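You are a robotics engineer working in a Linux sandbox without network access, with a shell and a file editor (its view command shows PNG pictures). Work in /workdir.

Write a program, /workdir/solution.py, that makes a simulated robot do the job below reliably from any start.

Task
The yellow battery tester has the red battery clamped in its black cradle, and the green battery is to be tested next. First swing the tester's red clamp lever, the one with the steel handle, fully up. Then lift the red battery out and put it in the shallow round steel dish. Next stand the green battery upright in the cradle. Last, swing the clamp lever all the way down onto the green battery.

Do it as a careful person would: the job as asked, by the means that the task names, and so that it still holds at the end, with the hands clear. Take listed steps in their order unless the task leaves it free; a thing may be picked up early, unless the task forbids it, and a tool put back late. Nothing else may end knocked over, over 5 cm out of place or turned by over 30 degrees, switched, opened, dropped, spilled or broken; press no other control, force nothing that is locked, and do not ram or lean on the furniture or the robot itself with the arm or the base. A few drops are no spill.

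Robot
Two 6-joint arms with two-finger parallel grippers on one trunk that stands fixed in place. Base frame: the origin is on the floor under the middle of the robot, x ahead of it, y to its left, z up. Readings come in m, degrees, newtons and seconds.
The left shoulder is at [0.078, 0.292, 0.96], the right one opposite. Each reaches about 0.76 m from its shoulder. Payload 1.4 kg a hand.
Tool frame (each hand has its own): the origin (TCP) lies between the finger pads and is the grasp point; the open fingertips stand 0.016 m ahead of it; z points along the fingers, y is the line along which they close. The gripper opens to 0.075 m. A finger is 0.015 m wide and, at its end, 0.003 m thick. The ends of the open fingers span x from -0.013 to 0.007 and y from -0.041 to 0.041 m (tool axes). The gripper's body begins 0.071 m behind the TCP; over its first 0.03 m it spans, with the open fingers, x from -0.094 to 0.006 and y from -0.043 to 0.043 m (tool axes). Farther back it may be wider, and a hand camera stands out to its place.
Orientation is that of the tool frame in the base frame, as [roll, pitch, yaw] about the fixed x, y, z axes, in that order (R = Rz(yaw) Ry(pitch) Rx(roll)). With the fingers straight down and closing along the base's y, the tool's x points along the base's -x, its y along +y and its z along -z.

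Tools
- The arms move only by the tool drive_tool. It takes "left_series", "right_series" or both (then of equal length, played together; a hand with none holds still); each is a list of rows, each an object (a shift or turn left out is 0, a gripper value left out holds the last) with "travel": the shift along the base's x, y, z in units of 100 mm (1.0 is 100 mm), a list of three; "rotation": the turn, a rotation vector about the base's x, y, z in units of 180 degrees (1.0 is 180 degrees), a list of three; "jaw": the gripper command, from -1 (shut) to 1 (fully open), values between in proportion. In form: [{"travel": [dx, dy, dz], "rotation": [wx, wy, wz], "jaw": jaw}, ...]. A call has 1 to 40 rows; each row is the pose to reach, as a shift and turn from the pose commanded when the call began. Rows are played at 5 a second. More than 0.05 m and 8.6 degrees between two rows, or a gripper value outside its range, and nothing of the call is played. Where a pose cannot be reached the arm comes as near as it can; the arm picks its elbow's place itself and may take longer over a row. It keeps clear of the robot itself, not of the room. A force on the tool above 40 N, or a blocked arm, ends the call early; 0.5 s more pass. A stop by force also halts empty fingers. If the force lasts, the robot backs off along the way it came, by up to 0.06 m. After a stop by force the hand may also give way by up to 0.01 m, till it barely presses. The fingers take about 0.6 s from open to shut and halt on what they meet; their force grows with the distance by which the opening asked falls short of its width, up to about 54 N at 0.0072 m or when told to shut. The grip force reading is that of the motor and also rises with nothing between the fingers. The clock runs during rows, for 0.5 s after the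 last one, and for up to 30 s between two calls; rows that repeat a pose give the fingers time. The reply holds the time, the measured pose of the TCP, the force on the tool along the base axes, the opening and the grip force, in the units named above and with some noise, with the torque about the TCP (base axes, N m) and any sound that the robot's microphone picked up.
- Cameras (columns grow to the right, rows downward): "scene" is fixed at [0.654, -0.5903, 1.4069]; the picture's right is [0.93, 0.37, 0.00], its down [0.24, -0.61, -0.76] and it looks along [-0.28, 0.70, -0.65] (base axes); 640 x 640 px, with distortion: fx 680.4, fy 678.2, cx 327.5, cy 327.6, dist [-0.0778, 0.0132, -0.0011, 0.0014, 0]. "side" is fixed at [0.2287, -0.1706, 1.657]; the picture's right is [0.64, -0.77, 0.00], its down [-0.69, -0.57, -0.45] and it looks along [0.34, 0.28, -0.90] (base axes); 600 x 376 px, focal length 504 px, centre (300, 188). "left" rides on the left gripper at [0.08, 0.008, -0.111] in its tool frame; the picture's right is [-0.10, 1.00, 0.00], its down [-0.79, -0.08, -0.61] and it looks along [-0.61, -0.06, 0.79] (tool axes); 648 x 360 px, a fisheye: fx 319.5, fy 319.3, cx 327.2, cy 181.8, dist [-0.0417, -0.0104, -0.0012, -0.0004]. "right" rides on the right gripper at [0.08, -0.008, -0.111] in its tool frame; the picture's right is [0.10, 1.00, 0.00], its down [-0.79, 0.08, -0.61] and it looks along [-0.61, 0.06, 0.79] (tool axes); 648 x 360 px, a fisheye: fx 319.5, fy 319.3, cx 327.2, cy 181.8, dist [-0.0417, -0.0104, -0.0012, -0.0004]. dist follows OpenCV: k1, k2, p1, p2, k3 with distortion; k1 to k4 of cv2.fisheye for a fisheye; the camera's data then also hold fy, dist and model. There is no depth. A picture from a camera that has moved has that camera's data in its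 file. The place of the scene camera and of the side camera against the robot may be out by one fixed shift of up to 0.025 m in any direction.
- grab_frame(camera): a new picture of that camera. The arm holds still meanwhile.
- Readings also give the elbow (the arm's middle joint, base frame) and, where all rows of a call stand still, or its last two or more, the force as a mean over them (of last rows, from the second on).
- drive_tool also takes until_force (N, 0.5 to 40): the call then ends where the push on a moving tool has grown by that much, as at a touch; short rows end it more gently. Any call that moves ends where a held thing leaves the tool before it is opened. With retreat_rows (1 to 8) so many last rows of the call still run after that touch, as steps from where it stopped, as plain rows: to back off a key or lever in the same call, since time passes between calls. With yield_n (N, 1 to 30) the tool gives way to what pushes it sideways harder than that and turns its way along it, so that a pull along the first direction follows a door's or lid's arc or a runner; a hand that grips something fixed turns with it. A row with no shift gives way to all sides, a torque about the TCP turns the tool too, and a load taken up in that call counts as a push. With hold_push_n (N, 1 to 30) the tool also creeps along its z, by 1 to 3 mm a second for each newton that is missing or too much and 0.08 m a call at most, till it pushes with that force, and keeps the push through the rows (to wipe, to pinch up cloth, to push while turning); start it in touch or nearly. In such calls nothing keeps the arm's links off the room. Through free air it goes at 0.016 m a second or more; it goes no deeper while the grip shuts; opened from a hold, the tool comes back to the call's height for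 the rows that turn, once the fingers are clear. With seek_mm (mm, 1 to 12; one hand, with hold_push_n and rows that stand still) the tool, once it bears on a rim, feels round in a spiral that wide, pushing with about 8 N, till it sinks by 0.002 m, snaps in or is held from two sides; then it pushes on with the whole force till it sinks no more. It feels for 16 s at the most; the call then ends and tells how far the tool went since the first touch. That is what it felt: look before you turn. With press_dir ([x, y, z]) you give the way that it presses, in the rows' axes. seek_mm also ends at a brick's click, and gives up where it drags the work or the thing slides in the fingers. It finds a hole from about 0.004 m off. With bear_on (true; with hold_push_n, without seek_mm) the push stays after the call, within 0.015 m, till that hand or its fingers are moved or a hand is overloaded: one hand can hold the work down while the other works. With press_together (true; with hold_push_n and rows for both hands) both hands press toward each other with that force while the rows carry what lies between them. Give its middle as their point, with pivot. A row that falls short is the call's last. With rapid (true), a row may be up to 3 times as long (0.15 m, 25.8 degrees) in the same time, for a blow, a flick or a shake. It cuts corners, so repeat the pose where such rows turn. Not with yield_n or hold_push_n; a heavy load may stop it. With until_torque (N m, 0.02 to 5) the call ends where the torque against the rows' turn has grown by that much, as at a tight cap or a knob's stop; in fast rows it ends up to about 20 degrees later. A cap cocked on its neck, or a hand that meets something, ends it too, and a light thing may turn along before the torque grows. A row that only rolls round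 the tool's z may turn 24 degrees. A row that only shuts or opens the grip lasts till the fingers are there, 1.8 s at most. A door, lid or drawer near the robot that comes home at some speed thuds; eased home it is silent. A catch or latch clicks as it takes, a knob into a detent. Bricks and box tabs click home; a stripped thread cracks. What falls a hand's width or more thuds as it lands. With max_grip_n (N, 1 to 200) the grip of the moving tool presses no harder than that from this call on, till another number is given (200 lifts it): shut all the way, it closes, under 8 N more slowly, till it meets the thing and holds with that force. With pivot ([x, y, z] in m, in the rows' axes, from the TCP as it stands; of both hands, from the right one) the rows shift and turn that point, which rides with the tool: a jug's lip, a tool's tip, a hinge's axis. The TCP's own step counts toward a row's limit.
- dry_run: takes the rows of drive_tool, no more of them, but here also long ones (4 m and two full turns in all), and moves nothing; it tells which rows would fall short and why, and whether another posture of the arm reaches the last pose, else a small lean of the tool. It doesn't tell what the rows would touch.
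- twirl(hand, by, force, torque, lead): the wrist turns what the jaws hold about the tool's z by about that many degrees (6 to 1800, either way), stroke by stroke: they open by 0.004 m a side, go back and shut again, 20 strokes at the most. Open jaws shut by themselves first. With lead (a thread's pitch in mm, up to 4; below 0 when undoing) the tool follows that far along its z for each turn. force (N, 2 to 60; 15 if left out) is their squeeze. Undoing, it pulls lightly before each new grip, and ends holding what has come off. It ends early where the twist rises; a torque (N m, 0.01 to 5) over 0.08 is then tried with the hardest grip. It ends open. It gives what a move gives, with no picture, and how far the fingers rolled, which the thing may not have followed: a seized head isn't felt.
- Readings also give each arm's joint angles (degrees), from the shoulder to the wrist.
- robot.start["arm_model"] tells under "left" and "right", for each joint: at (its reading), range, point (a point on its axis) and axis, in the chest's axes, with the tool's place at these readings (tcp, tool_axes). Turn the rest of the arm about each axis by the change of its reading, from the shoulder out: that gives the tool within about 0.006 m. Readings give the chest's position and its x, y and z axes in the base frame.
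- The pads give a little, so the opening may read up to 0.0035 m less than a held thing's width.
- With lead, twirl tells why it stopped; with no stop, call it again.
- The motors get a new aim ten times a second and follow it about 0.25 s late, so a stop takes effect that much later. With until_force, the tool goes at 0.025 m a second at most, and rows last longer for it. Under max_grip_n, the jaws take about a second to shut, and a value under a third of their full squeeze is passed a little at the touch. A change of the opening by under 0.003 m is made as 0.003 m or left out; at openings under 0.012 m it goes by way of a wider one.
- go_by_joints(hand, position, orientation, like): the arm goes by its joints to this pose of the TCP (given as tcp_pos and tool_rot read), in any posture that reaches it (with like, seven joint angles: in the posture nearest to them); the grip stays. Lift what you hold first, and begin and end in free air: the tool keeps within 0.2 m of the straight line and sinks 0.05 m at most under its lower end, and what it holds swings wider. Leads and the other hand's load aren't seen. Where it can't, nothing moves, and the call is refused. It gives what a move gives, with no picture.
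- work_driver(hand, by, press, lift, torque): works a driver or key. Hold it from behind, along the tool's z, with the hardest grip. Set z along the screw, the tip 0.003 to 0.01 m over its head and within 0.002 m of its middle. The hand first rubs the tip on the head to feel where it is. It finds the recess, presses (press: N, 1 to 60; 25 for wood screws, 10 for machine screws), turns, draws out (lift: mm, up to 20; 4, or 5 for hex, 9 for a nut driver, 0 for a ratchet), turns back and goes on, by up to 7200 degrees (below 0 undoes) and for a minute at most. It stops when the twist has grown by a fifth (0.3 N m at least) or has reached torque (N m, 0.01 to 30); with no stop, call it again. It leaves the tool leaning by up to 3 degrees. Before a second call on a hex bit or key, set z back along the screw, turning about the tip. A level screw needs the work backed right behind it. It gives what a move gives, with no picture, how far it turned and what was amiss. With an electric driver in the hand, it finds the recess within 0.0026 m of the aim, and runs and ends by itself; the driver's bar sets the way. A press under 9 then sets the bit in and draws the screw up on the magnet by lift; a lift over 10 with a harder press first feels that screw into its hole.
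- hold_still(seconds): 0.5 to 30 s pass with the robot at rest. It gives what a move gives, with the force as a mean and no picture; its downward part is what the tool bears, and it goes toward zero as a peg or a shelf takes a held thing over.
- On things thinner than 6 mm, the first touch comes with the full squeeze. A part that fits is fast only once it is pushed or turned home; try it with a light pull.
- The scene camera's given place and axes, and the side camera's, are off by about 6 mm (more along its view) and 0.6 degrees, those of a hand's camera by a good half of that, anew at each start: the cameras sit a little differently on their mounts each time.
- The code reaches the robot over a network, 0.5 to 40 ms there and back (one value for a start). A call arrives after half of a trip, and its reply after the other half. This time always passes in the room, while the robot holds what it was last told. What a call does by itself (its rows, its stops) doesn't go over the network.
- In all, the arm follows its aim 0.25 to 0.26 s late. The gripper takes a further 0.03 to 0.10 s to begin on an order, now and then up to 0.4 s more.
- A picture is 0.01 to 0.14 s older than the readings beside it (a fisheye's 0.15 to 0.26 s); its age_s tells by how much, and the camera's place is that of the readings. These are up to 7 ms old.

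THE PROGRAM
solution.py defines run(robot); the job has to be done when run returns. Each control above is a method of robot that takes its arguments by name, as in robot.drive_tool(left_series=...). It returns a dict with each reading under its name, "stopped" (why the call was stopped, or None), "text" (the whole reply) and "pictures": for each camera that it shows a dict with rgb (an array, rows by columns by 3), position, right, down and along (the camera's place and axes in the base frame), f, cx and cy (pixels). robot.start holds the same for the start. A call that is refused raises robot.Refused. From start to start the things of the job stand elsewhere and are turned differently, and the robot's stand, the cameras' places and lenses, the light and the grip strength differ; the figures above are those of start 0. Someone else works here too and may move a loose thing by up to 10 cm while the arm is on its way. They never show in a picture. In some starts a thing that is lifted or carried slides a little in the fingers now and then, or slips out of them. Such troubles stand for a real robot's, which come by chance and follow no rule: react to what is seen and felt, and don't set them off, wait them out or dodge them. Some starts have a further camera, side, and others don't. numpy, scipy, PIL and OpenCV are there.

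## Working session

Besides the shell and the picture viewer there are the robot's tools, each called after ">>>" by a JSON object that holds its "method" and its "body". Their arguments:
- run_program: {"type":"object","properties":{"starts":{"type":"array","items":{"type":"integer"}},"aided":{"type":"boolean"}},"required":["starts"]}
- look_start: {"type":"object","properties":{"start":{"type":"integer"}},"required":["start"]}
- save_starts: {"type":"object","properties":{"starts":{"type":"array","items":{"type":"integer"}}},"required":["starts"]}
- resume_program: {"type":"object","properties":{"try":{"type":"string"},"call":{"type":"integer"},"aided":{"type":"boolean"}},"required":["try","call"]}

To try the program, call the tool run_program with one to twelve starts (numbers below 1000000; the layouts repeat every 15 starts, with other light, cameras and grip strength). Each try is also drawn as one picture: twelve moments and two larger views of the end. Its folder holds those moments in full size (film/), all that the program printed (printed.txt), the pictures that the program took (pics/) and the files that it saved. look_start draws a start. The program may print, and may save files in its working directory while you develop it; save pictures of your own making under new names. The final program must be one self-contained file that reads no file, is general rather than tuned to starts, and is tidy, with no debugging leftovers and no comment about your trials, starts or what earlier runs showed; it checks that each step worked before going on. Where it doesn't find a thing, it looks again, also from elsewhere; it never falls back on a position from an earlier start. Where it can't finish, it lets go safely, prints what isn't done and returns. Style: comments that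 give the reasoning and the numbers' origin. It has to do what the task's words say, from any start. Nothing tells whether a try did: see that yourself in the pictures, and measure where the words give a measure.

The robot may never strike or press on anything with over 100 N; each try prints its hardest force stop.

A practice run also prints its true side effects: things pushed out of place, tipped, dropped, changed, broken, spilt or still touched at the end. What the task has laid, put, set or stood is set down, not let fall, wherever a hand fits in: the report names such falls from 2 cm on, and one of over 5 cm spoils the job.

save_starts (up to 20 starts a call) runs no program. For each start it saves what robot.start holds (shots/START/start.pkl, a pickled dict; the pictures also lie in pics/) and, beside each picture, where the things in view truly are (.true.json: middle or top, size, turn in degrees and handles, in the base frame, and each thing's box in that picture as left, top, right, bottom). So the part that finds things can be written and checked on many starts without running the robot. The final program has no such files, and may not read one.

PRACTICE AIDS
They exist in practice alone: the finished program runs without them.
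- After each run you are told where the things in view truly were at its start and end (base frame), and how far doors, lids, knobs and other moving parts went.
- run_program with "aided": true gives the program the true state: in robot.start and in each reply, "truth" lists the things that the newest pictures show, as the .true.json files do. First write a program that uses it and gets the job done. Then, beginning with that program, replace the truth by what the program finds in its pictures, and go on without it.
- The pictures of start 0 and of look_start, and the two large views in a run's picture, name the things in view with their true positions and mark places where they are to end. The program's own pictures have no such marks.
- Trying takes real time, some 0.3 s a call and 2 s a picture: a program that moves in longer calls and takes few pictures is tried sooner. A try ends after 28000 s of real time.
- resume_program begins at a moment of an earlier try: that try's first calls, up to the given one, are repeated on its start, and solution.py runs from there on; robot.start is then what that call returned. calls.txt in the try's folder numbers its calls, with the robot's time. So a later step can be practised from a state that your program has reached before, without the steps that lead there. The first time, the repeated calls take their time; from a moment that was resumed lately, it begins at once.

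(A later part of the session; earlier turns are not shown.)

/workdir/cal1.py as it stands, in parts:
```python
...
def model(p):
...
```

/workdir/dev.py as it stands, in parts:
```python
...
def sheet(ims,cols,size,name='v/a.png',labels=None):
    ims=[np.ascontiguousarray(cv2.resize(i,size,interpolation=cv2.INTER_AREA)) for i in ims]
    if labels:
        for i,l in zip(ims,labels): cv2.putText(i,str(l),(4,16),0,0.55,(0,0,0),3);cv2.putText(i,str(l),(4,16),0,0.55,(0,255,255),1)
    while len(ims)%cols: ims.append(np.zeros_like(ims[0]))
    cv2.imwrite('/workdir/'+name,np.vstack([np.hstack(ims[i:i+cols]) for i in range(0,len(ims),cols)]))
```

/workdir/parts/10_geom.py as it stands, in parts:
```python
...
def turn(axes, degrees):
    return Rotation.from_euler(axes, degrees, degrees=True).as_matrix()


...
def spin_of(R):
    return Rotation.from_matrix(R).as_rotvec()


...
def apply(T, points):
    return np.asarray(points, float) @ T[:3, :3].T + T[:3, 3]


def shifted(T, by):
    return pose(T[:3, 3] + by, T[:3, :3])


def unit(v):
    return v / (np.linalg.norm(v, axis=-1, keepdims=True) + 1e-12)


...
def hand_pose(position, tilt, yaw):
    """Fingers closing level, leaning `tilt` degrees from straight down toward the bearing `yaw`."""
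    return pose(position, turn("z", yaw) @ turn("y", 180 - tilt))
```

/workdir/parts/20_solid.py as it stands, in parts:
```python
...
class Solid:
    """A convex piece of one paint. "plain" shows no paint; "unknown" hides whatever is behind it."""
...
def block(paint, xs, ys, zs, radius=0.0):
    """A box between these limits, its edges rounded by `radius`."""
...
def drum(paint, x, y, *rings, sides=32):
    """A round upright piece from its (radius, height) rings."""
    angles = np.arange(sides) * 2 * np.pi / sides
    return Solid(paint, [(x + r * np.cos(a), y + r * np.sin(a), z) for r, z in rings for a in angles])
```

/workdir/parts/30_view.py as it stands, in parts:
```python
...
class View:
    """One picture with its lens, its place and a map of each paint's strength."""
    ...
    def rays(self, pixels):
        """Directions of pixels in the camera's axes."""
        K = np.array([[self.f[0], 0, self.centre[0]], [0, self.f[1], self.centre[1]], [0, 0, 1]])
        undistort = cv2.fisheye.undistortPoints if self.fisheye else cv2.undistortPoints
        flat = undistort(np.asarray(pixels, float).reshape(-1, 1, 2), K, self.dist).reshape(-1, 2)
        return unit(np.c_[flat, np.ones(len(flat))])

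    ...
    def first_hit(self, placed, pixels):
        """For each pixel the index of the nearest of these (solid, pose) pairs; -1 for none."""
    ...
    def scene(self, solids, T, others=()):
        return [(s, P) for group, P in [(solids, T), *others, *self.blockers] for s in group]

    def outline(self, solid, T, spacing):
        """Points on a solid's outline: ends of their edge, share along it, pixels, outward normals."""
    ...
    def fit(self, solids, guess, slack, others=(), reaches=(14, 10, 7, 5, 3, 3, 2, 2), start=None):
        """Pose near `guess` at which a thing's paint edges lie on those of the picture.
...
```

View /workdir/v/a.png

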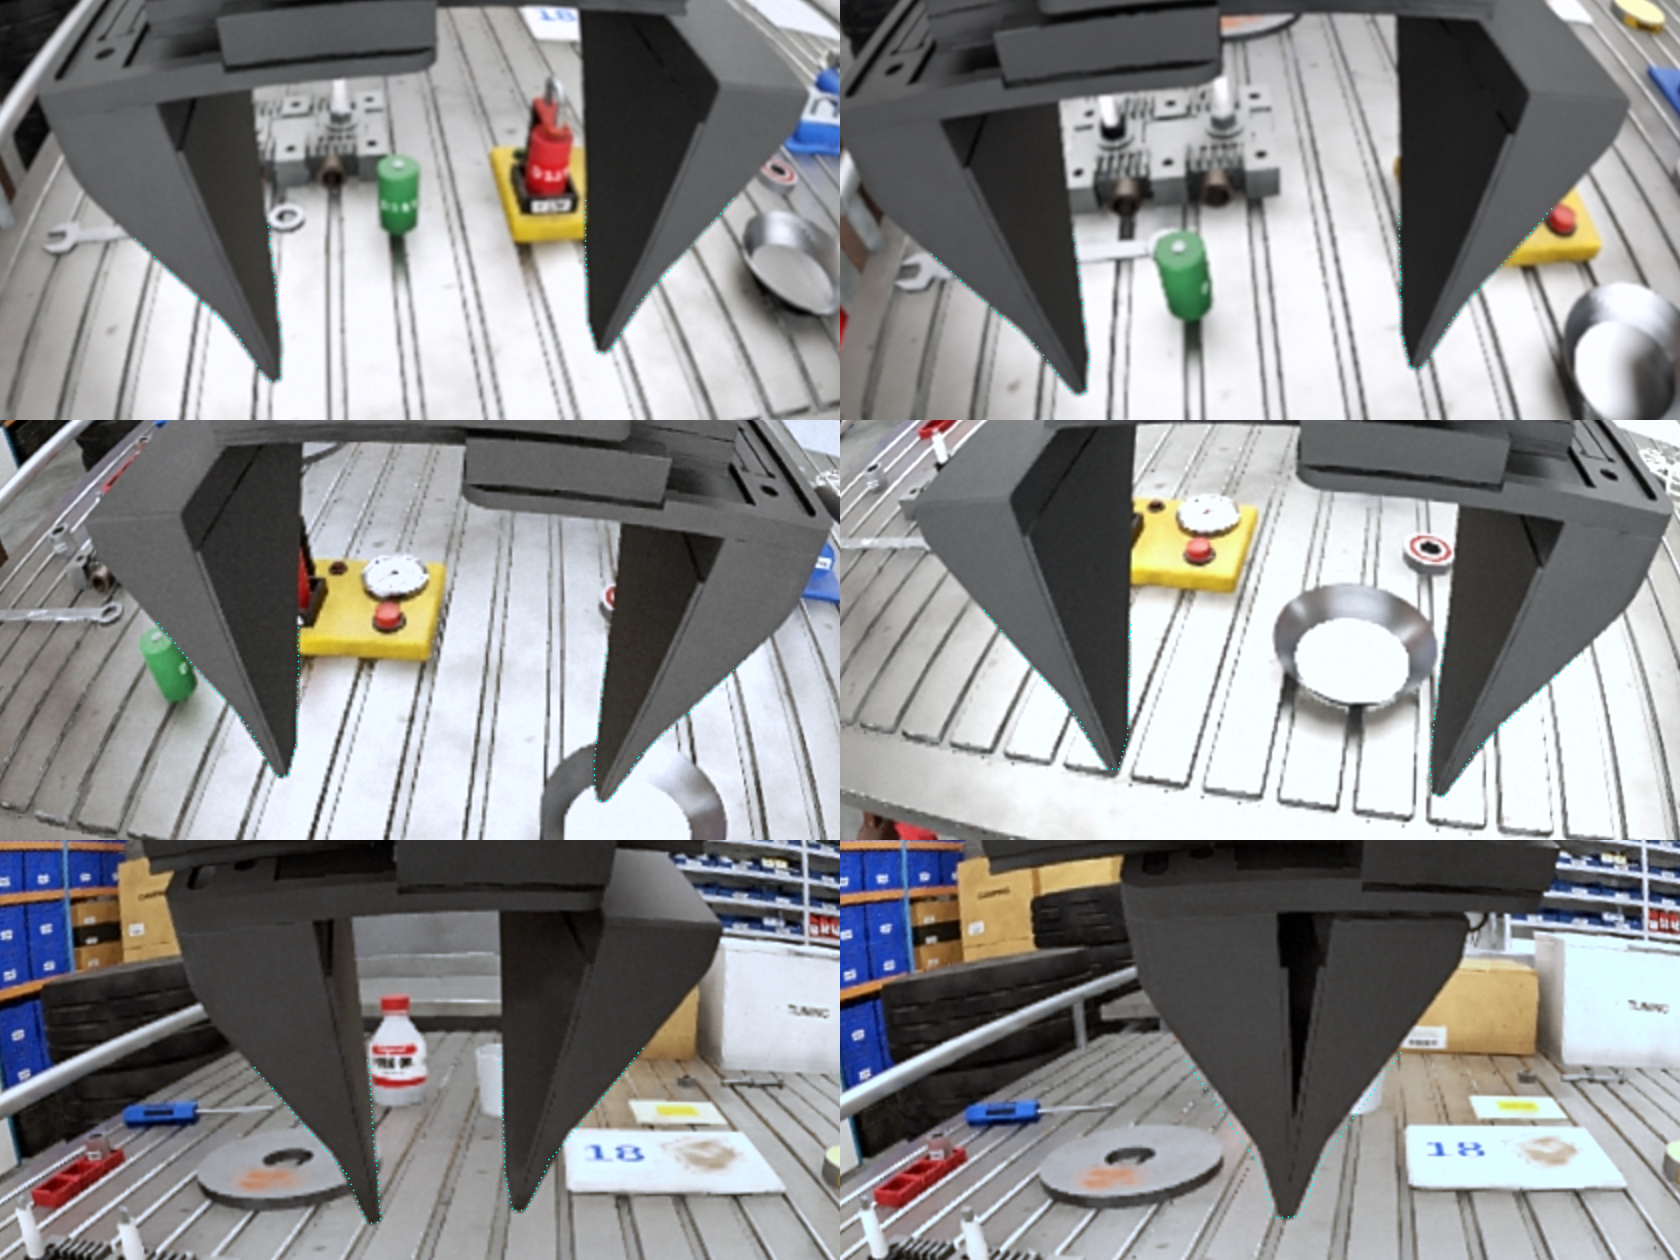

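```bash
cd /workdir; cat >> parts/20_solid.py <<'E'

# Sizes in m, measured on the things themselves. The tester's frame has its origin on the bench
# under the middle of the cradle, x from the cradle to the lever's post, and z up.
BENCH = 0.78  # height of the bench top
CRADLE_FLOOR, CRADLE_RIM = 0.027, 0.039
HINGE = np.array([0.037, 0.0, 0.094])
LEVER_UP = 100.0  # degrees from lying on a battery to the upper stop
CELL_RADIUS, CELL_LENGTH = 0.0164, 0.0582  # a D cell without its plus nub
DISH_RIM, DISH_HEIGHT, DISH_BASE, DISH_FLOOR = 0.0615, 0.027, 0.040, 0.004

TESTER_MIDDLE = np.array([0.021, -0.044, 0.015])
TESTER = [
    block("yellow", (-0.0342, 0.076), (-0.1192, 0.031), (0, 0.0222), radius=0.006),
    *[block("plain", xs, ys, (0.0222, CRADLE_RIM)) for side in ((-0.0238, -0.019), (0.019, 0.0238))
      for xs, ys in ((side, (-0.0238, 0.0238)), ((-0.0238, 0.0238), side))],  # the cradle's walls
    block("plain", (-0.019, 0.019), (-0.019, 0.019), (0.0222, CRADLE_FLOOR)),
    block("plain", (0.0322, 0.0426), (-0.0068, 0.0068), (0.0222, 0.092)),  # post
    drum("plain", 0.041, -0.0793, (0.0292, 0.0222), (0.0292, 0.0315)),  # dial
    drum("plain", -0.0122, -0.0844, (0.0133, 0.0222), (0.0133, 0.0253)),  # the test button's collar
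    drum("red", -0.0122, -0.0844, (0.0096, 0.0253), (0.0096, 0.0357)),  # test button
    *[drum("plain", 0.0563, y, (0.0087, 0.0222), (0.0087, 0.024), (0.003, 0.031), sides=16)
      for y in (0.006, -0.024)],  # lamps
]
# The lever's frame has its origin in the hinge, and is the tester's when the lever is down.
LEVER = [
    block("red", (-0.0502, 0.0), (-0.0083, 0.0083), (-0.001, 0.0025)),
    drum("plain", -0.037, 0, (0.0075, -0.007), (0.0075, -0.001), sides=16),  # brass contact
    *[block("plain", xs, (-0.0034, 0.0034), (0.0025, 0.026)) for xs in ((-0.0495, -0.043), (-0.0155, -0.009))],
    Solid("plain", [(x, y, z) for y in (-0.0034, 0.0034)
                    for x, z in ((-0.0495, 0.026), (-0.040, 0.0335), (-0.0185, 0.0335), (-0.009, 0.026))]),
]
# A battery's frame has its origin in its middle and z toward its plus end.
CELL = {paint: [drum(paint, 0, 0, (CELL_RADIUS - 0.001, -CELL_LENGTH / 2), (CELL_RADIUS, 0.001 - CELL_LENGTH / 2),
                     (CELL_RADIUS, CELL_LENGTH / 2 - 0.001), (CELL_RADIUS - 0.001, CELL_LENGTH / 2))]
        for paint in ("red", "green")}


def lever_pose(tester, angle):
    return tester @ pose(HINGE, turn("y", angle))


def gripper(opening, paint="unknown"):
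    """The two wedge-shaped fingers and the slide behind them, in the tool's frame."""
    solids = [block("unknown", (-0.094, 0.008), (-opening / 2 - 0.032, opening / 2 + 0.032), (-0.1, -0.038))]
    for side in (-1, 1):
        # Cross-sections from the tip back: z, inner face, outer face, far edge.
        cuts = [[(x, side * (opening / 2 + y), z)
                 for x, y in ((0.006, inner), (0.006, outer), (far, inner), (far, inner + 0.002))]
                for z, inner, outer, far in ((0.0165, 0.0001, 0.0034, -0.0048), (-0.003, 0.0001, 0.0056, -0.0212),
                                             (-0.04, 0.0046, 0.0198, -0.0545))]
        solids += [Solid(paint, cuts[0] + cuts[1]), Solid(paint, cuts[1] + cuts[2])]
    return solids

E
cat >> parts/30_view.py <<'E'
    def canvas(self, solids, T, others=()):
        """A flat drawing of what the camera would see: an index into `placed` per pixel, and `placed`."""
        placed = self.scene(solids, T, others)
        drawing = np.full(self.rgb.shape[:2], -1, np.int16)
        lines = [self.outline(s, P, 2.0) for s, P in placed]
        own = [line[3] for line in lines[:len(solids)] if line is not None]
        if own:
            low = np.clip(np.vstack(own).min(0) - 8, 0, self.size).astype(int)
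            high = np.clip(np.vstack(own).max(0) + 9, 0, self.size).astype(int)
            stride = max(1, int(np.sqrt(np.prod(high - low) / 4000)))
            u, v = np.meshgrid(np.arange(low[0], high[0], stride), np.arange(low[1], high[1], stride))
            if u.size:
                hits = self.first_hit(placed, np.c_[u.ravel(), v.ravel()] + (stride - 1) / 2).reshape(u.shape)
                hits = hits.repeat(stride, 0).repeat(stride, 1)
                drawing[low[1]:high[1], low[0]:high[0]] = hits[:high[1] - low[1], :high[0] - low[0]]
        return drawing, placed

    def slide(self, solids, T, reach, others=()):
        """Moves a thing across the picture, by up to `reach` pixels, to where its paint is seen."""
        drawing, placed = self.canvas(solids, T, others)
        paints = np.array([s.paint for s, _ in placed] + ["room"])[drawing]
        score = np.zeros((2 * reach + 1,) * 2, np.float32)
        rows, columns = np.nonzero((drawing >= 0) & (drawing < len(solids)))
        if len(rows) < 20:
            return T
        top, bottom = max(rows.min() - 8, 0), min(rows.max() + 9, self.size[1])
        left, right = max(columns.min() - 8, 0), min(columns.max() + 9, self.size[0])
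        paints = paints[top:bottom, left:right]
        for paint in {s.paint for s in solids} & set(self.mask):
            stencil = np.where(paints == paint, 1.0, np.where(paints == "unknown", 0.0, -0.7)).astype(np.float32)
            seen = np.pad(self.mask[paint], reach)[top:bottom + 2 * reach, left:right + 2 * reach]
            score += cv2.matchTemplate(seen.astype(np.float32), stencil, cv2.TM_CCORR)
        away = np.hypot(*np.mgrid[-reach:reach + 1, -reach:reach + 1])
        dv, du = np.unravel_index((score * (1 - 0.2 * away / reach) - away).argmax(), score.shape)
        middle = np.array([columns.mean(), rows.mean()])
        before, after = self.rays([middle, middle + (du - reach, dv - reach)]) @ self.T[:3, :3].T
        return shifted(T, (after - before) * np.linalg.norm(T[:3, 3] - self.T[:3, 3]))

    def locate(self, solids, guess, slack, others=(), reach=40):
        """Like fit, for a guess that may be `reach` pixels out; the best of several beginnings."""
        tries = [self.fit(solids, guess, slack, others, reaches=(6, 4, 3, 2, 2))]
        if tries[0][1] < 0.85:
            near = self.slide(solids, guess, reach, others)
            sight = near[:3, 3] - self.T[:3, 3]
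            for farther in (0, 0.08, -0.08):
                tries.append(self.fit(solids, guess, slack, others, start=shifted(near, farther * sight)))
                if tries[-1][1] > 0.85:
                    break
        return max(tries, key=lambda t: t[1] * t[2])

E
cat > parts/50_hand.py <<'E'

# ---------------------------------------------------------------- the arms

WIDEST = 0.075  # the jaws' full opening


class Trouble(Exception):
    """A step didn't work; the text says which."""


class Hand:
    """One arm with its gripper and camera.

    The joint readings are some millimetres and degrees out. `offset` and `twist`, measured with the
    hand's camera, turn them into the pose that the tool really has among the things on the bench.
    """

    def __init__(self, robot, side):
        self.robot, self.side, self.reply = robot, side, robot.start
        self.offset, self.twist = np.zeros(3), np.eye(3)
        self.mount = inv(self.reading) @ View(robot.start["pictures"][side]).T
        self.mount_known = False
        self.model = robot.start["arm_model"][side]
        self.chest = pose(robot.start["chest position"], np.array(robot.start["chest axes"]).T)
        self.shoulder = apply(self.chest, self.model["point"][0])

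    def value(self, name):
        return np.array(self.reply[f"{self.side}_{name}"], float)

    @property
    def reading(self):
        return pose(self.value("tcp_pos"), turn("xyz", self.value("tool_rot")))

    @property
    def pose(self):
        read = self.reading
        return pose(read[:3, 3] + self.offset, read[:3, :3] @ self.twist)

    @property
    def position(self):
        return self.pose[:3, 3]

    @property
    def opening(self):
        return float(self.value("opening"))

    @property
    def force(self):
        return self.value("ft_force")

    def correct(self, true_pose):
        read = self.reading
        self.offset, self.twist = true_pose[:3, 3] - read[:3, 3], read[:3, :3].T @ true_pose[:3, :3]

    def look(self):
        view = View(self.robot.grab_frame(camera=self.side)["pictures"][self.side])
        view.T = self.pose @ self.mount
        view.blockers = [(gripper(self.opening), self.pose)]
        return view

    def calibrate(self, view):
        """Finds the camera's true place on the hand from the outline of the open fingers."""
        view.T, blockers, view.blockers = self.pose @ self.mount, view.blockers, []
        slack = [0.004] * 3 + [0.3] * 3
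        fingers = gripper(self.opening, "dark")
        fits = [view.fit(fingers, self.pose, slack, reaches=(reach, 12, 8, 6, 4, 3, 2, 2)) for reach in (12, 24)]
        T, share, _ = max(fits, key=lambda fit: fit[1])
        if share > 0.75:
            self.mount, self.mount_known = inv(T) @ view.T, True
        view.T, view.blockers = self.pose @ self.mount, blockers
        return share

    def send(self, steps, opening=None, **options):
        """Plays (shift, rotation vector) rows, each counted from the present command."""
        jaw = {} if opening is None else {"jaw": float(np.clip(2 * opening / WIDEST - 1, -1, 1))}
        rows = [{"travel": (10 * d).tolist(), "rotation": (w / np.pi).tolist(), **jaw} for d, w in steps]
        self.reply = self.robot.drive_tool(**{f"{self.side}_series": rows}, **options)
        return self.reply["stopped"]

    def nudge(self, shift=np.zeros(3), rotation=np.zeros(3), step=0.01, rest=1, **options):
        """A straight move in rows of `step` and at most 6 degrees, then `rest` rows to settle."""
        shift, rotation = np.asarray(shift, float), np.asarray(rotation, float)
        n = int(np.ceil(max(1, np.linalg.norm(shift) / step, np.degrees(np.linalg.norm(rotation)) / 6)))
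        n = min(n, 40 - rest)
        return self.send([(shift * min(i / n, 1), rotation * min(i / n, 1)) for i in range(1, n + 1 + rest)],
                         **options)

    def jaws(self, opening, force=200):
        self.nudge(rest=2, opening=opening, max_grip_n=force)

    def go(self, target, within=0.002, step=0.015, tries=4, **options):
        """Moves straight to a pose, and then takes out what the joints' friction left over."""
        for attempt in range(tries):
            shift, rotation = gap(self.pose, target)
            if attempt and np.linalg.norm(shift) < within and np.linalg.norm(rotation) < np.radians(1.5):
                break
            if self.nudge(shift, rotation, step, **options):
                return False
        return True

E
cat > parts/90_main.py <<'E'
def tr(r,name):
    return [t for t in r.get('truth',[]) if t['name']==name]
def see(h,W,angle,cell):
    r=h.robot.grab_frame(camera=h.side);v=View(r['pictures'][h.side]);v.T=h.pose@h.mount;v.blockers=[(gripper(h.opening),h.pose)]
    a=tr(r,'battery tester contact arm');a=a[0]['now'] if a else angle
    T,sh,n=v.locate(TESTER,W,[.01,.01,.01,3,3,3],[(LEVER,lever_pose(W,a))]+cell)
    if sh>.7:h.correct(W@inv(T)@h.pose)
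    t=tr(r,'battery tester')
    print('see %.2f %d'%(sh,n),'off',(h.offset*1000).round(1),'tw',np.degrees(spin_of(h.twist)).round(1),'lever',a,t and t[0]['centre'],'tcp',(1000*apply(inv(W),h.position)).round(1),'F',h.force,'op',h.opening,h.value('grip_force'))
    return a
def run(robot):
    np.set_printoptions(suppress=True)
    L,R=Hand(robot,'left'),Hand(robot,'right')
    for h in(L,R):print(h.calibrate(View(robot.start['pictures'][h.side])))
    R.go(hand_pose((0.25,-0.42,1.03),15,-20),0.02,0.04)
    c=tr(robot.start,'battery tester cradle')[0]['top'];W=pose((c[0],c[1],BENCH))
    cell=[(CELL['red'],shifted(W,(0,0,CRADLE_FLOOR+CELL_LENGTH/2)))]
    L.go(W@hand_pose((-.07,0,.16),40,0),0.005,0.03);see(L,W,1,cell)
    G=np.array([-.044,0,.022]) # on lever
    tip=np.array([-.002,0,.008])
    def at(angle,tilt,back=0):
        T=W@hand_pose((0,0,0),tilt,0);T[:3,3]=apply(lever_pose(W,angle),G)-T[:3,:3]@(tip+(0,0,back));return T
    L.go(at(1,50,.035),0.003,opening=0.03);see(L,W,1,cell)
    L.go(at(1,50),0.0015,0.008);see(L,W,1,cell)
    L.go(at(1,50),0.0015,0.008);see(L,W,1,cell)
    L.jaws(0,20);a=see(L,W,1,cell);robot.grab_frame(camera='scene')
    for i in range(16):
        p=apply(inv(W),apply(L.pose,tip))-HINGE
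        t=unit(np.cross([0,1,0],p))
        s=L.nudge(.007*t,step=.004);print(s,[l for l in L.reply['text'].split('\n') if 'sound' in l or 'hear' in l],'r %.1f'%(1000*np.linalg.norm(p)),L.value('ft_torque'))
        a=see(L,W,a,cell)
        if i%3==2:robot.grab_frame(camera='scene')
        if a>97 or np.linalg.norm(L.force)>30:break
    L.jaws(0.04);see(L,W,a,cell);robot.hold_still(seconds=2);see(L,W,a,cell);robot.grab_frame(camera='scene')
E
cat > build.sh <<'E'
cd /workdir; cat parts/[0-9]*.py > solution.py; python3 -c "import solution"
E
sh build.sh
```

```text
(no output)
```

>>> {"method": "run_program", "body": {"starts": [3,13], "aided": true}}

```text
start 3: the program ran to its end; ended at 44 s after 59 calls; force stops 0; side effects: none; picture: runs/003_start3/film.png
truly, at the start (base frame, m): battery tester contact arm middle [0.559, 0.011, 0.884], turned to 1.2 degrees (shut 0.0, open 100.0); torch battery middle [0.549, 0.011, 0.837], turned -90.0 degrees; steel parts dish middle [0.46, -0.21, 0.793], turned -90.0 degrees; torch battery middle [0.55, 0.13, 0.81], turned -90.0 degrees; battery tester cradle top [0.549, 0.011, 0.807], turned -90.0 degrees; battery tester test button middle [0.537, -0.073, 0.811], slid to -0.0 (shut 0.0, open 0.005); battery tester middle [0.57, -0.033, 0.826], turned -90.0 degrees; dry ball bearing middle [0.6, -0.27, 0.787], turned -90.0 degrees
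truly, at the end (base frame, m): battery tester contact arm middle [0.558, 0.033, 0.884], turned to 1.2 degrees (shut 0.0, open 100.0); torch battery middle [0.549, 0.033, 0.837], turned -89.0 degrees; steel parts dish middle [0.46, -0.21, 0.793], turned -90.0 degrees; torch battery middle [0.55, 0.13, 0.81], turned -90.0 degrees; battery tester cradle top [0.549, 0.033, 0.807], turned -89.0 degrees; battery tester test button middle [0.538, -0.051, 0.811], slid to -0.0 (shut 0.0, open 0.005); battery tester middle [0.57, -0.011, 0.826], turned -89.0 degrees; new spark plug middle [0.66, 0.175, 0.829], turned -90.0 degrees; cylinder head middle [0.66, 0.22, 0.799], turned -90.0 degrees; old spark plug middle [0.66, 0.265, 0.829], turned -90.0 degrees; dry ball bearing middle [0.6, -0.27, 0.787], turned -90.0 degrees; combination spanner middle [0.56, 0.332, 0.783], turned -90.0 degrees; brake disc middle [0.93, 0.19, 0.786], turned -90.0 degrees; socket middle [0.68, 0.41, 0.797], turned -90.0 degrees; bearing packer lid middle [0.696, -0.375, 0.827], turned to -0.0 degrees (shut 0.0, open 100.0)
truly, parts that move: battery tester contact arm turns from 0 (shut) to 100 (open) degrees: 1.2 at the start, 1.2 to 1.4 on the way, 1.2 at the end; battery tester test button slides from 0 (shut) to 5 (open) mm: -0 at the start, -0 to -0 on the way, -0 at the end; bearing packer lid turns from 0 (shut) to 100 (open) degrees: -0 at the start, -0 to -0 on the way, -0 at the end
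121.2] F [-5.3  2.8 -2.9] op 0.0072 43.3
None [] r 48.0 [-0.05 -0.02  0.1 ]
see 0.92 196 off [-12.9 -13.4   1.5] tw [ 1.2 -7.6 -1.9] lever 1.3 [0.569, -0.027, 0.832] tcp [-12.3   0.2 121.2] F [-7.   4.7 -3.9] op 0.0072 43.5
None [] r 48.0 [ 0.02 -0.05  0.05]
see 0.92 195 off [-14.1 -15.6  -1. ] tw [ 1.5 -8.1 -2.3] lever 1.3 [0.57, -0.024, 0.833] tcp [-12.2   0.1 121.1] F [-6.3  3.2 -5.4] op 0.0072 43.2
None [] r 48.0 [0.05 0.01 0.04]
see 0.95 194 off [-18.5 -15.4  -5.7] tw [ 1.7 -8.3 -2.5] lever 1.2 [0.574, -0.024, 0.837] tcp [-12.3   0.2 121.1] F [-5.6  4.1 -4.3] op 0.0072 42.7
None [] r 48.0 [ 0.03 -0.02  0.08]
see 0.95 202 off [-21.6 -15.6 -11.5] tw [ 1.8 -8.4 -2.5] lever 1.2 [0.577, -0.023, 0.843] tcp [-12.3   0.2 121.2] F [-6.5  4.3 -4. ] op 0.0072 42.6
None [] r 48.0 [0.06 0.01 0.04]
see 0.94 195 off [-25.  -16.2 -18. ] tw [ 1.8 -8.4 -2.5] lever 1.2 [0.58, -0.023, 0.849] tcp [-12.3   0.2 121.1] F [-6.7  4.5 -4.5] op 0.0072 42.8
None [] r 48.1 [ 0.06 -0.02  0.05]
see 0.92 199 off [-27.7 -15.4 -24. ] tw [ 1.8 -8.4 -2.5] lever 1.2 [0.583, -0.024, 0.855] tcp [-12.3   0.2 121.1] F [-7.5  4.4 -5.4] op 0.0072 43.1
None [] r 48.1 [ 0.09 -0.02  0.06]
see 0.94 190 off [-32.1 -15.6 -30.6] tw [ 1.7 -8.4 -2.5] lever 1.2 [0.587, -0.023, 0.862] tcp [-12.3   0.2 121.1] F [-6.6  3.5 -4.9] op 0.0072 43.0
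None [] r 48.1 [0.09 0.01 0.06]
see 0.93 197 off [-35.4 -15.1 -35.8] tw [ 1.9 -8.5 -2.5] lever 1.2 [0.59, -0.024, 0.867] tcp [-12.3   0.2 121.1] F [-6.7  4.2 -4.8] op 0.0072 42.9
None [] r 48.1 [0.05 0.03 0.09]
see 0.94 200 off [-38.5 -15.  -42.8] tw [ 1.8 -8.4 -2.6] lever 1.2 [0.593, -0.024, 0.874] tcp [-12.4   0.2 121.1] F [-7.2  4.8 -4.5] op 0.0072 42.7
None [] r 48.1 [0.05 0.09 0.06]
see 0.95 191 off [-42.9 -13.9 -48.9] tw [ 1.8 -8.5 -2.5] lever 1.2 [0.597, -0.025, 0.88] tcp [-12.3   0.1 121.1] F [-5.1  2.9 -5.8] op 0.0072 43.2
None [] r 48.0 [0.06 0.04 0.07]
see 0.93 198 off [-46.2 -14.8 -56.3] tw [ 1.8 -8.5 -2.6] lever 1.2 [0.6, -0.024, 0.886] tcp [-12.4   0.1 121.1] F [-2.5  1.6 -2.6] op 0.0072 42.6
None [] r 48.1 [0.21 0.16 0.02]
see 0.91 193 off [-48.3 -14.1 -54.1] tw [ 2.2 -9.4 -3.1] lever 1.2 [0.608, -0.028, 0.899] tcp [-12.3   0.2 121.1] F [ 6.7 -5.8 -0.8] op 0.0072 43.1
see 0.11 17 off [-48.3 -14.1 -54.1] tw [ 2.2 -9.4 -3.1] lever 1.2 [0.57, -0.011, 0.826] tcp [-22.9   4.7 107.8] F [-7.8  5.1 -3.3] op 0.0402 0.0
see 0.09 10 off [-48.3 -14.1 -54.1] tw [ 2.2 -9.4 -3.1] lever 1.2 [0.57, -0.011, 0.826] tcp [-22.9   4.7 107.8] F [-7.8  5.1 -3.3] op 0.0402 0.0

start 13: the program ran to its end; ended at 44 s after 57 calls; force stops 0; side effects: none; picture: runs/003_start13/film.png
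truly, at the start (base frame, m): battery tester contact arm middle [0.609, 0.111, 0.884], turned to 1.2 degrees (shut 0.0, open 100.0); torch battery middle [0.599, 0.111, 0.837], turned -90.0 degrees; steel parts dish middle [0.51, -0.11, 0.793], turned -90.0 degrees; torch battery middle [0.6, 0.23, 0.81], turned -90.0 degrees; battery tester cradle top [0.599, 0.111, 0.807], turned -90.0 degrees; battery tester test button middle [0.587, 0.027, 0.811], slid to -0.0 (shut 0.0, open 0.005); battery tester middle [0.62, 0.067, 0.826], turned -90.0 degrees
truly, at the end (base frame, m): battery tester contact arm middle [0.637, 0.113, 0.884], turned to 1.2 degrees (shut 0.0, open 100.0); torch battery middle [0.627, 0.113, 0.838], turned -87.0 degrees; steel parts dish middle [0.51, -0.11, 0.793], turned -90.0 degrees; torch battery middle [0.6, 0.23, 0.81], turned -90.0 degrees; battery tester cradle top [0.628, 0.113, 0.807], turned -87.0 degrees; battery tester test button middle [0.62, 0.028, 0.811], slid to -0.0 (shut 0.0, open 0.005); battery tester middle [0.651, 0.07, 0.826], turned -87.0 degrees; new spark plug middle [0.71, 0.275, 0.829], turned -90.0 degrees; cylinder head middle [0.71, 0.32, 0.799], turned -90.0 degrees; old spark plug middle [0.71, 0.365, 0.829], turned -90.0 degrees; dry ball bearing middle [0.65, -0.17, 0.787], turned -90.0 degrees; combination spanner middle [0.61, 0.432, 0.783], turned -90.0 degrees; bearing packer lid middle [0.746, -0.275, 0.827], turned to -0.0 degrees (shut 0.0, open 100.0); brake disc middle [0.98, 0.29, 0.786], turned -90.0 degrees
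truly, parts that move: battery tester contact arm turns from 0 (shut) to 100 (open) degrees: 1.2 at the start, 1.2 to 1.2 on the way, 1.2 at the end; battery tester test button slides from 0 (shut) to 5 (open) mm: -0 at the start, -0 to -0 on the way, -0 at the end; bearing packer lid turns from 0 (shut) to 100 (open) degrees: -0 at the start, -0 to -0 on the way, -0 at the end
.4  2.8 -3. ] op 0.0072 37.1
None [] r 47.9 [-0.02 -0.08  0.05]
see 0.85 148 off [ -7.7   1.2 -13.5] tw [-1.  -2.1 -0.4] lever 1.2 [0.619, 0.068, 0.831] tcp [-12.3   0.1 120.8] F [-11.3   4.6  -4.2] op 0.0072 37.1
None [] r 47.9 [0.02 0.   0.05]
see 0.83 147 off [ -8.3   0.1 -16.9] tw [-0.8 -2.8 -0.7] lever 1.2 [0.619, 0.07, 0.833] tcp [-12.4   0.1 120.9] F [-7.2  1.8 -4.4] op 0.0072 37.2
None [] r 48.0 [ 0.03 -0.02  0.06]
see 0.87 152 off [-12.8  -0.2 -23.6] tw [-0.6 -2.7 -0.7] lever 1.2 [0.624, 0.071, 0.84] tcp [-12.3   0.2 120.8] F [-7.7  2.6 -3.8] op 0.0072 36.6
None [] r 47.9 [ 0.   -0.04  0.08]
see 0.89 152 off [-16.    0.4 -29.1] tw [-0.6 -2.7 -0.8] lever 1.2 [0.627, 0.07, 0.845] tcp [-12.2   0.2 120.9] F [-6.7  2.  -3.9] op 0.0072 37.6
None [] r 47.8 [ 0.04 -0.04  0.09]
see 0.87 152 off [-20.7   0.1 -35.3] tw [-0.7 -2.7 -0.8] lever 1.2 [0.631, 0.07, 0.851] tcp [-12.3   0.1 120.8] F [-6.5  2.5 -4.5] op 0.0072 37.1
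None [] r 47.9 [ 0.03 -0.04  0.07]
see 0.86 148 off [-24.5   0.7 -42.3] tw [-0.6 -2.7 -0.8] lever 1.2 [0.635, 0.07, 0.858] tcp [-12.3   0.2 120.8] F [-7.8  2.6 -5.4] op 0.0072 37.3
None [] r 47.9 [-0.02 -0.04  0.05]
see 0.85 146 off [-27.7   1.1 -46.6] tw [-0.6 -2.8 -0.9] lever 1.2 [0.638, 0.069, 0.862] tcp [-12.3   0.2 120.8] F [-11.4   3.7  -5.9] op 0.0072 37.3
None [] r 47.9 [ 0.01 -0.06  0.01]
see 0.88 150 off [-31.6   1.6 -53.8] tw [-0.6 -2.8 -0.8] lever 1.2 [0.642, 0.068, 0.87] tcp [-12.2   0.  120.8] F [-13.4   5.6  -6.6] op 0.0072 37.3
None [] r 47.8 [ 0.03 -0.08  0.06]
see 0.86 149 off [-34.7   2.  -58.9] tw [-0.7 -2.7 -0.8] lever 1.2 [0.646, 0.067, 0.874] tcp [-12.   -0.1 120.8] F [-7.7  2.9 -5. ] op 0.0072 36.8
None [] r 47.7 [ 0.01 -0.02  0.08]
see 0.88 154 off [-38.8   1.9 -64.2] tw [-0.6 -2.7 -0.8] lever 1.2 [0.65, 0.068, 0.88] tcp [-12.1   0.1 120.9] F [-7.2  1.5 -4.6] op 0.0072 36.7
None [] r 47.7 [ 0.   -0.09  0.03]
see 0.87 153 off [-42.7   1.  -70.1] tw [-0.4 -2.8 -0.8] lever 1.2 [0.653, 0.069, 0.886] tcp [-12.1   0.  120.9] F [-14.4   6.   -7.6] op 0.0072 37.3
None [] r 47.7 [ 0.03 -0.09  0.06]
see 0.88 149 off [-46.5   1.8 -76.4] tw [-0.4 -2.6 -0.7] lever 1.2 [0.657, 0.068, 0.892] tcp [-12.2   0.1 120.9] F [-8.   3.1 -6. ] op 0.0072 37.5
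see 0.00 0 off [-46.5   1.8 -76.4] tw [-0.4 -2.6 -0.7] lever 1.2 [0.651, 0.07, 0.826] tcp [ -1.6  -4.1 139.3] F [ 5.4 -1.8  1.4] op 0.0403 0.1
see 0.00 0 off [-46.5   1.8 -76.4] tw [-0.4 -2.6 -0.7] lever 1.2 [0.651, 0.07, 0.826] tcp [ -1.6  -4.1 139.3] F [ 5.4 -1.8  1.4] op 0.0403 0.1
```

```bash
cd /workdir; head -16 runs/003_start3/printed.txt; head -12 runs/003_start13/printed.txt; ls runs/003_start3/pics | grep scene.png; python3 -c "
from dev import *
import glob
f=sorted(glob.glob('runs/003_start3/pics/*_scene.png'))[1:]
g=sorted(glob.glob('runs/003_start3/pics/*_left.png'))
sheet([cv2.imread(x)[200:560,60:480] for x in (f[0],f[2],f[5])]+[cv2.imread(x)[::-1,::-1][:,120:540] for x in (g[2],g[4],g[5])],3,(630,540))
"
```

```text
0.912
0.943089430894309
see 0.71 110 off [ -6.8 -10.9  10.3] tw [ 0.6 -3.9 -0.3] lever 1.2 [0.57, -0.033, 0.826] tcp [-80.9 -10.1 172. ] F [-3.9  4.  -0.8] op 0.075 0.0
see 0.86 125 off [ -9.9 -10.8  11.6] tw [ 0.4 -4.2 -0.4] lever 1.2 [0.57, -0.033, 0.826] tcp [-42.   -0.2 144.3] F [ 0.3 -1.2  0.4] op 0.0306 0.1
see 0.86 185 off [-9.5 -9.5 11.5] tw [ 0.4 -4.3 -0.3] lever 1.2 [0.57, -0.033, 0.826] tcp [-12.2   0.2 121.4] F [-4.4  3.   0.2] op 0.0306 0.0
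see 0.86 181 off [-8.4 -8.8 11.4] tw [ 0.3 -4.3 -0.3] lever 1.2 [0.57, -0.033, 0.826] tcp [-12.2   0.2 121.3] F [-0.4 -0.1  0.5] op 0.0306 0.0
see 0.91 191 off [-8.4 -9.  11.4] tw [ 0.3 -4.3 -0.4] lever 1.2 [0.57, -0.033, 0.826] tcp [-12.3   0.2 121. ] F [-1.3 -0.3  0.4] op 0.0072 42.8
None [] r 48.0 [-0.12 -0.17  0.03]
see 0.91 192 off [-9.1 -9.7 10.9] tw [ 0.4 -4.4 -0.3] lever 1.4 [0.57, -0.033, 0.826] tcp [-12.2   0.2 121.2] F [-5.4  4.1 -2.3] op 0.0072 42.9
None [] r 48.0 [-0.15 -0.18  0.07]
see 0.91 193 off [-10.3  -9.8   9. ] tw [ 0.5 -5.1 -0.5] lever 1.3 [0.57, -0.033, 0.827] tcp [-12.2   0.2 121.2] F [-6.   3.1 -1.9] op 0.0072 42.5
None [] r 48.0 [-0.09 -0.16  0.06]
see 0.92 195 off [-11.5 -10.1   7.2] tw [ 0.6 -5.9 -0.7] lever 1.3 [0.57, -0.032, 0.828] tcp [-12.2   0.2 121.2] F [-5.2  3.9 -1.8] op 0.0072 43.1
None [] r 48.0 [-0.11 -0.04  0.01]
see 0.90 191 off [-11.6 -11.3   4.3] tw [ 0.8 -6.7 -1.2] lever 1.3 [0.569, -0.03, 0.83] tcp [-12.2   0.2 121.2] F [-5.3  2.8 -2.9] op 0.0072 43.3
None [] r 48.0 [-0.05 -0.02  0.1 ]
0.9384615384615385
0.8629032258064516
see 0.81 182 off [-4.3  1.8 -3.8] tw [-1.8  1.3  0.1] lever 1.2 [0.62, 0.067, 0.826] tcp [-74.9   3.  153.5] F [-2.   0.  -0.4] op 0.0749 0.0
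see 0.83 128 off [-2.9  1.5 -5.8] tw [-1.5  1.5  0.3] lever 1.2 [0.62, 0.067, 0.826] tcp [-38.8  -0.  138.9] F [-2.  -0.2  0.9] op 0.03 0.2
see 0.84 149 off [-2.5  2.4 -6. ] tw [-1.4  1.7  0.3] lever 1.2 [0.62, 0.067, 0.826] tcp [-13.2   2.2 120.1] F [-5.1  2.3  0.2] op 0.03 0.1
see 0.84 146 off [-2.2  2.5 -6.2] tw [-1.5  1.7  0.3] lever 1.2 [0.62, 0.067, 0.826] tcp [-12.8   0.6 120.4] F [-4.6  1.3 -1. ] op 0.03 0.0
see 0.82 141 off [-2.2  2.9 -6.2] tw [-1.4  1.7  0.3] lever 1.2 [0.62, 0.067, 0.826] tcp [-12.1   0.2 120.7] F [-1.   0.5  0.8] op 0.0072 37.2
None [] r 47.6 [-0.06 -0.17  0.02]
see 0.81 141 off [-3.3  2.2 -6.8] tw [-1.5  1.3  0.3] lever 1.2 [0.621, 0.067, 0.826] tcp [-12.2   0.1 120.8] F [-5.5  1.6 -0.9] op 0.0072 37.2
None [] r 47.8 [-0.04 -0.17  0.08]
see 0.86 151 off [-5.3  2.4 -8.6] tw [-1.3  0.5  0.2] lever 1.2 [0.621, 0.067, 0.827] tcp [-12.2   0.1 120.9] F [-5.9  1.3 -2.3] op 0.0072 37.3
None [] r 47.8 [-0.05 -0.17  0.09]
000_scene.png
020_scene.png
027_scene.png
034_scene.png
041_scene.png
048_scene.png
055_scene.png
063_scene.png
```

View /workdir/v/a.png

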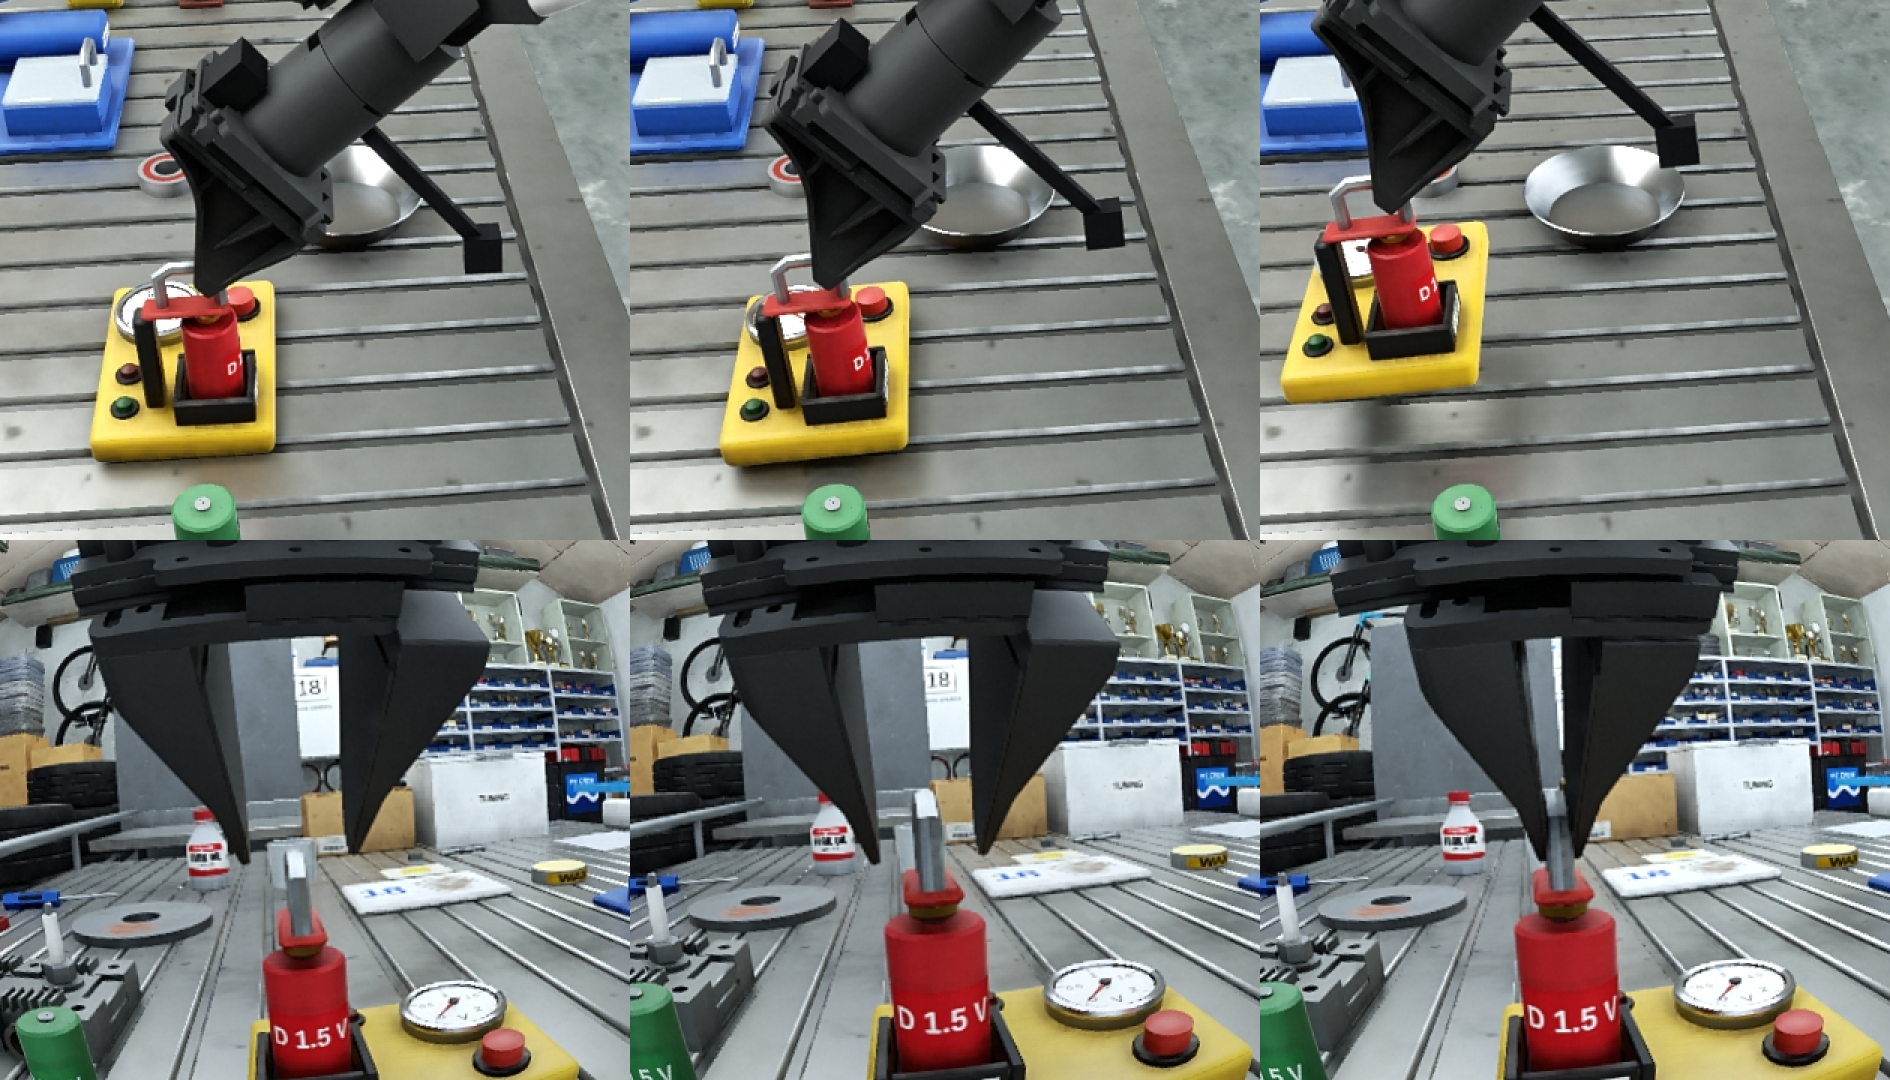

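```bash
cd /workdir; cat > parts/90_main.py <<'E'
def tr(r,name):
    return [t for t in r.get('truth',[]) if t['name']==name]
def see(h,W,angle,cell,fix=True):
    r=h.robot.grab_frame(camera=h.side);v=View(r['pictures'][h.side]);v.T=h.pose@h.mount;v.blockers=[(gripper(h.opening),h.pose)]
    a=tr(r,'battery tester contact arm');a=a[0]['now'] if a else angle
    T,sh,n=v.locate(TESTER,W,[.01,.01,.01,3,3,3],[(LEVER,lever_pose(W,a))]+cell)
    if sh>.6 and fix:h.correct(W@inv(T)@h.pose)
    t=tr(r,'battery tester')
    print('%.2f'%sh,(1000*(T-W)[:3,3]).round(),np.degrees(spin_of(T[:3,:3])).round(),'lev',a,t and (t[0]['centre'],t[0]['tilt']),'tcp',(1000*apply(inv(T if not fix else W),h.position)).round(),'F',h.force.round(),h.value('ft_torque')[1],'op',h.opening,h.value('grip_force'))
    return a
def run(robot):
    np.set_printoptions(suppress=True)
    L,R=Hand(robot,'left'),Hand(robot,'right')
    for h in(L,R):h.calibrate(View(robot.start['pictures'][h.side]))
    R.go(shifted(R.pose,(0,0,.05)),0.02,0.04)
    R.go(hand_pose((0.25,-0.42,1.03),15,-20),0.02,0.04)
    c=tr(robot.start,'battery tester cradle')[0]['top'];W=pose((c[0],c[1],BENCH))
    cell=[(CELL['red'],shifted(W,(0,0,CRADLE_FLOOR+CELL_LENGTH/2)))]
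    L.go(W@hand_pose((-.07,0,.16),40,0),0.005,0.03);see(L,W,1,cell)
    G=np.array([-.044,0,.022]) # on lever
    tip=np.array([-.002,0,.008])
    def at(angle,tilt,back=0):
        T=W@hand_pose((0,0,0),tilt,0);T[:3,3]=apply(lever_pose(W,angle),G)-T[:3,:3]@(tip+(0,0,back));return T
    L.go(at(1,62,.035),0.003,opening=0.03);see(L,W,1,cell)
    L.go(at(1,62),0.0015,0.008);see(L,W,1,cell)
    L.go(at(1,62),0.0015,0.008)
    L.jaws(0);a=see(L,W,1,cell)
    P=inv(lever_pose(W,a))@L.pose
    for i in range(1,7):
        L.go(lever_pose(W,1+4*i)@P,step=.004,tries=1)
        for l in L.reply['text'].split('\n'):
            if not l.startswith(('left_','right_','chest','time','left joints')):print(l)
        a=see(L,W,a,cell,False)
    L.jaws(0.03);see(L,W,a,cell,False);robot.hold_still(seconds=2);see(L,W,a,cell,False)
    for o in (.0062,.02,.0052,.02):
        L.jaws(o);print(o,L.opening,L.value('grip_force'))
    L.jaws(0,10);print(L.opening,L.value('grip_force'));L.nudge(rest=4);print(L.opening,L.value('grip_force'));L.jaws(0.03)
E
sh build.sh
```

```text
(no output)
```

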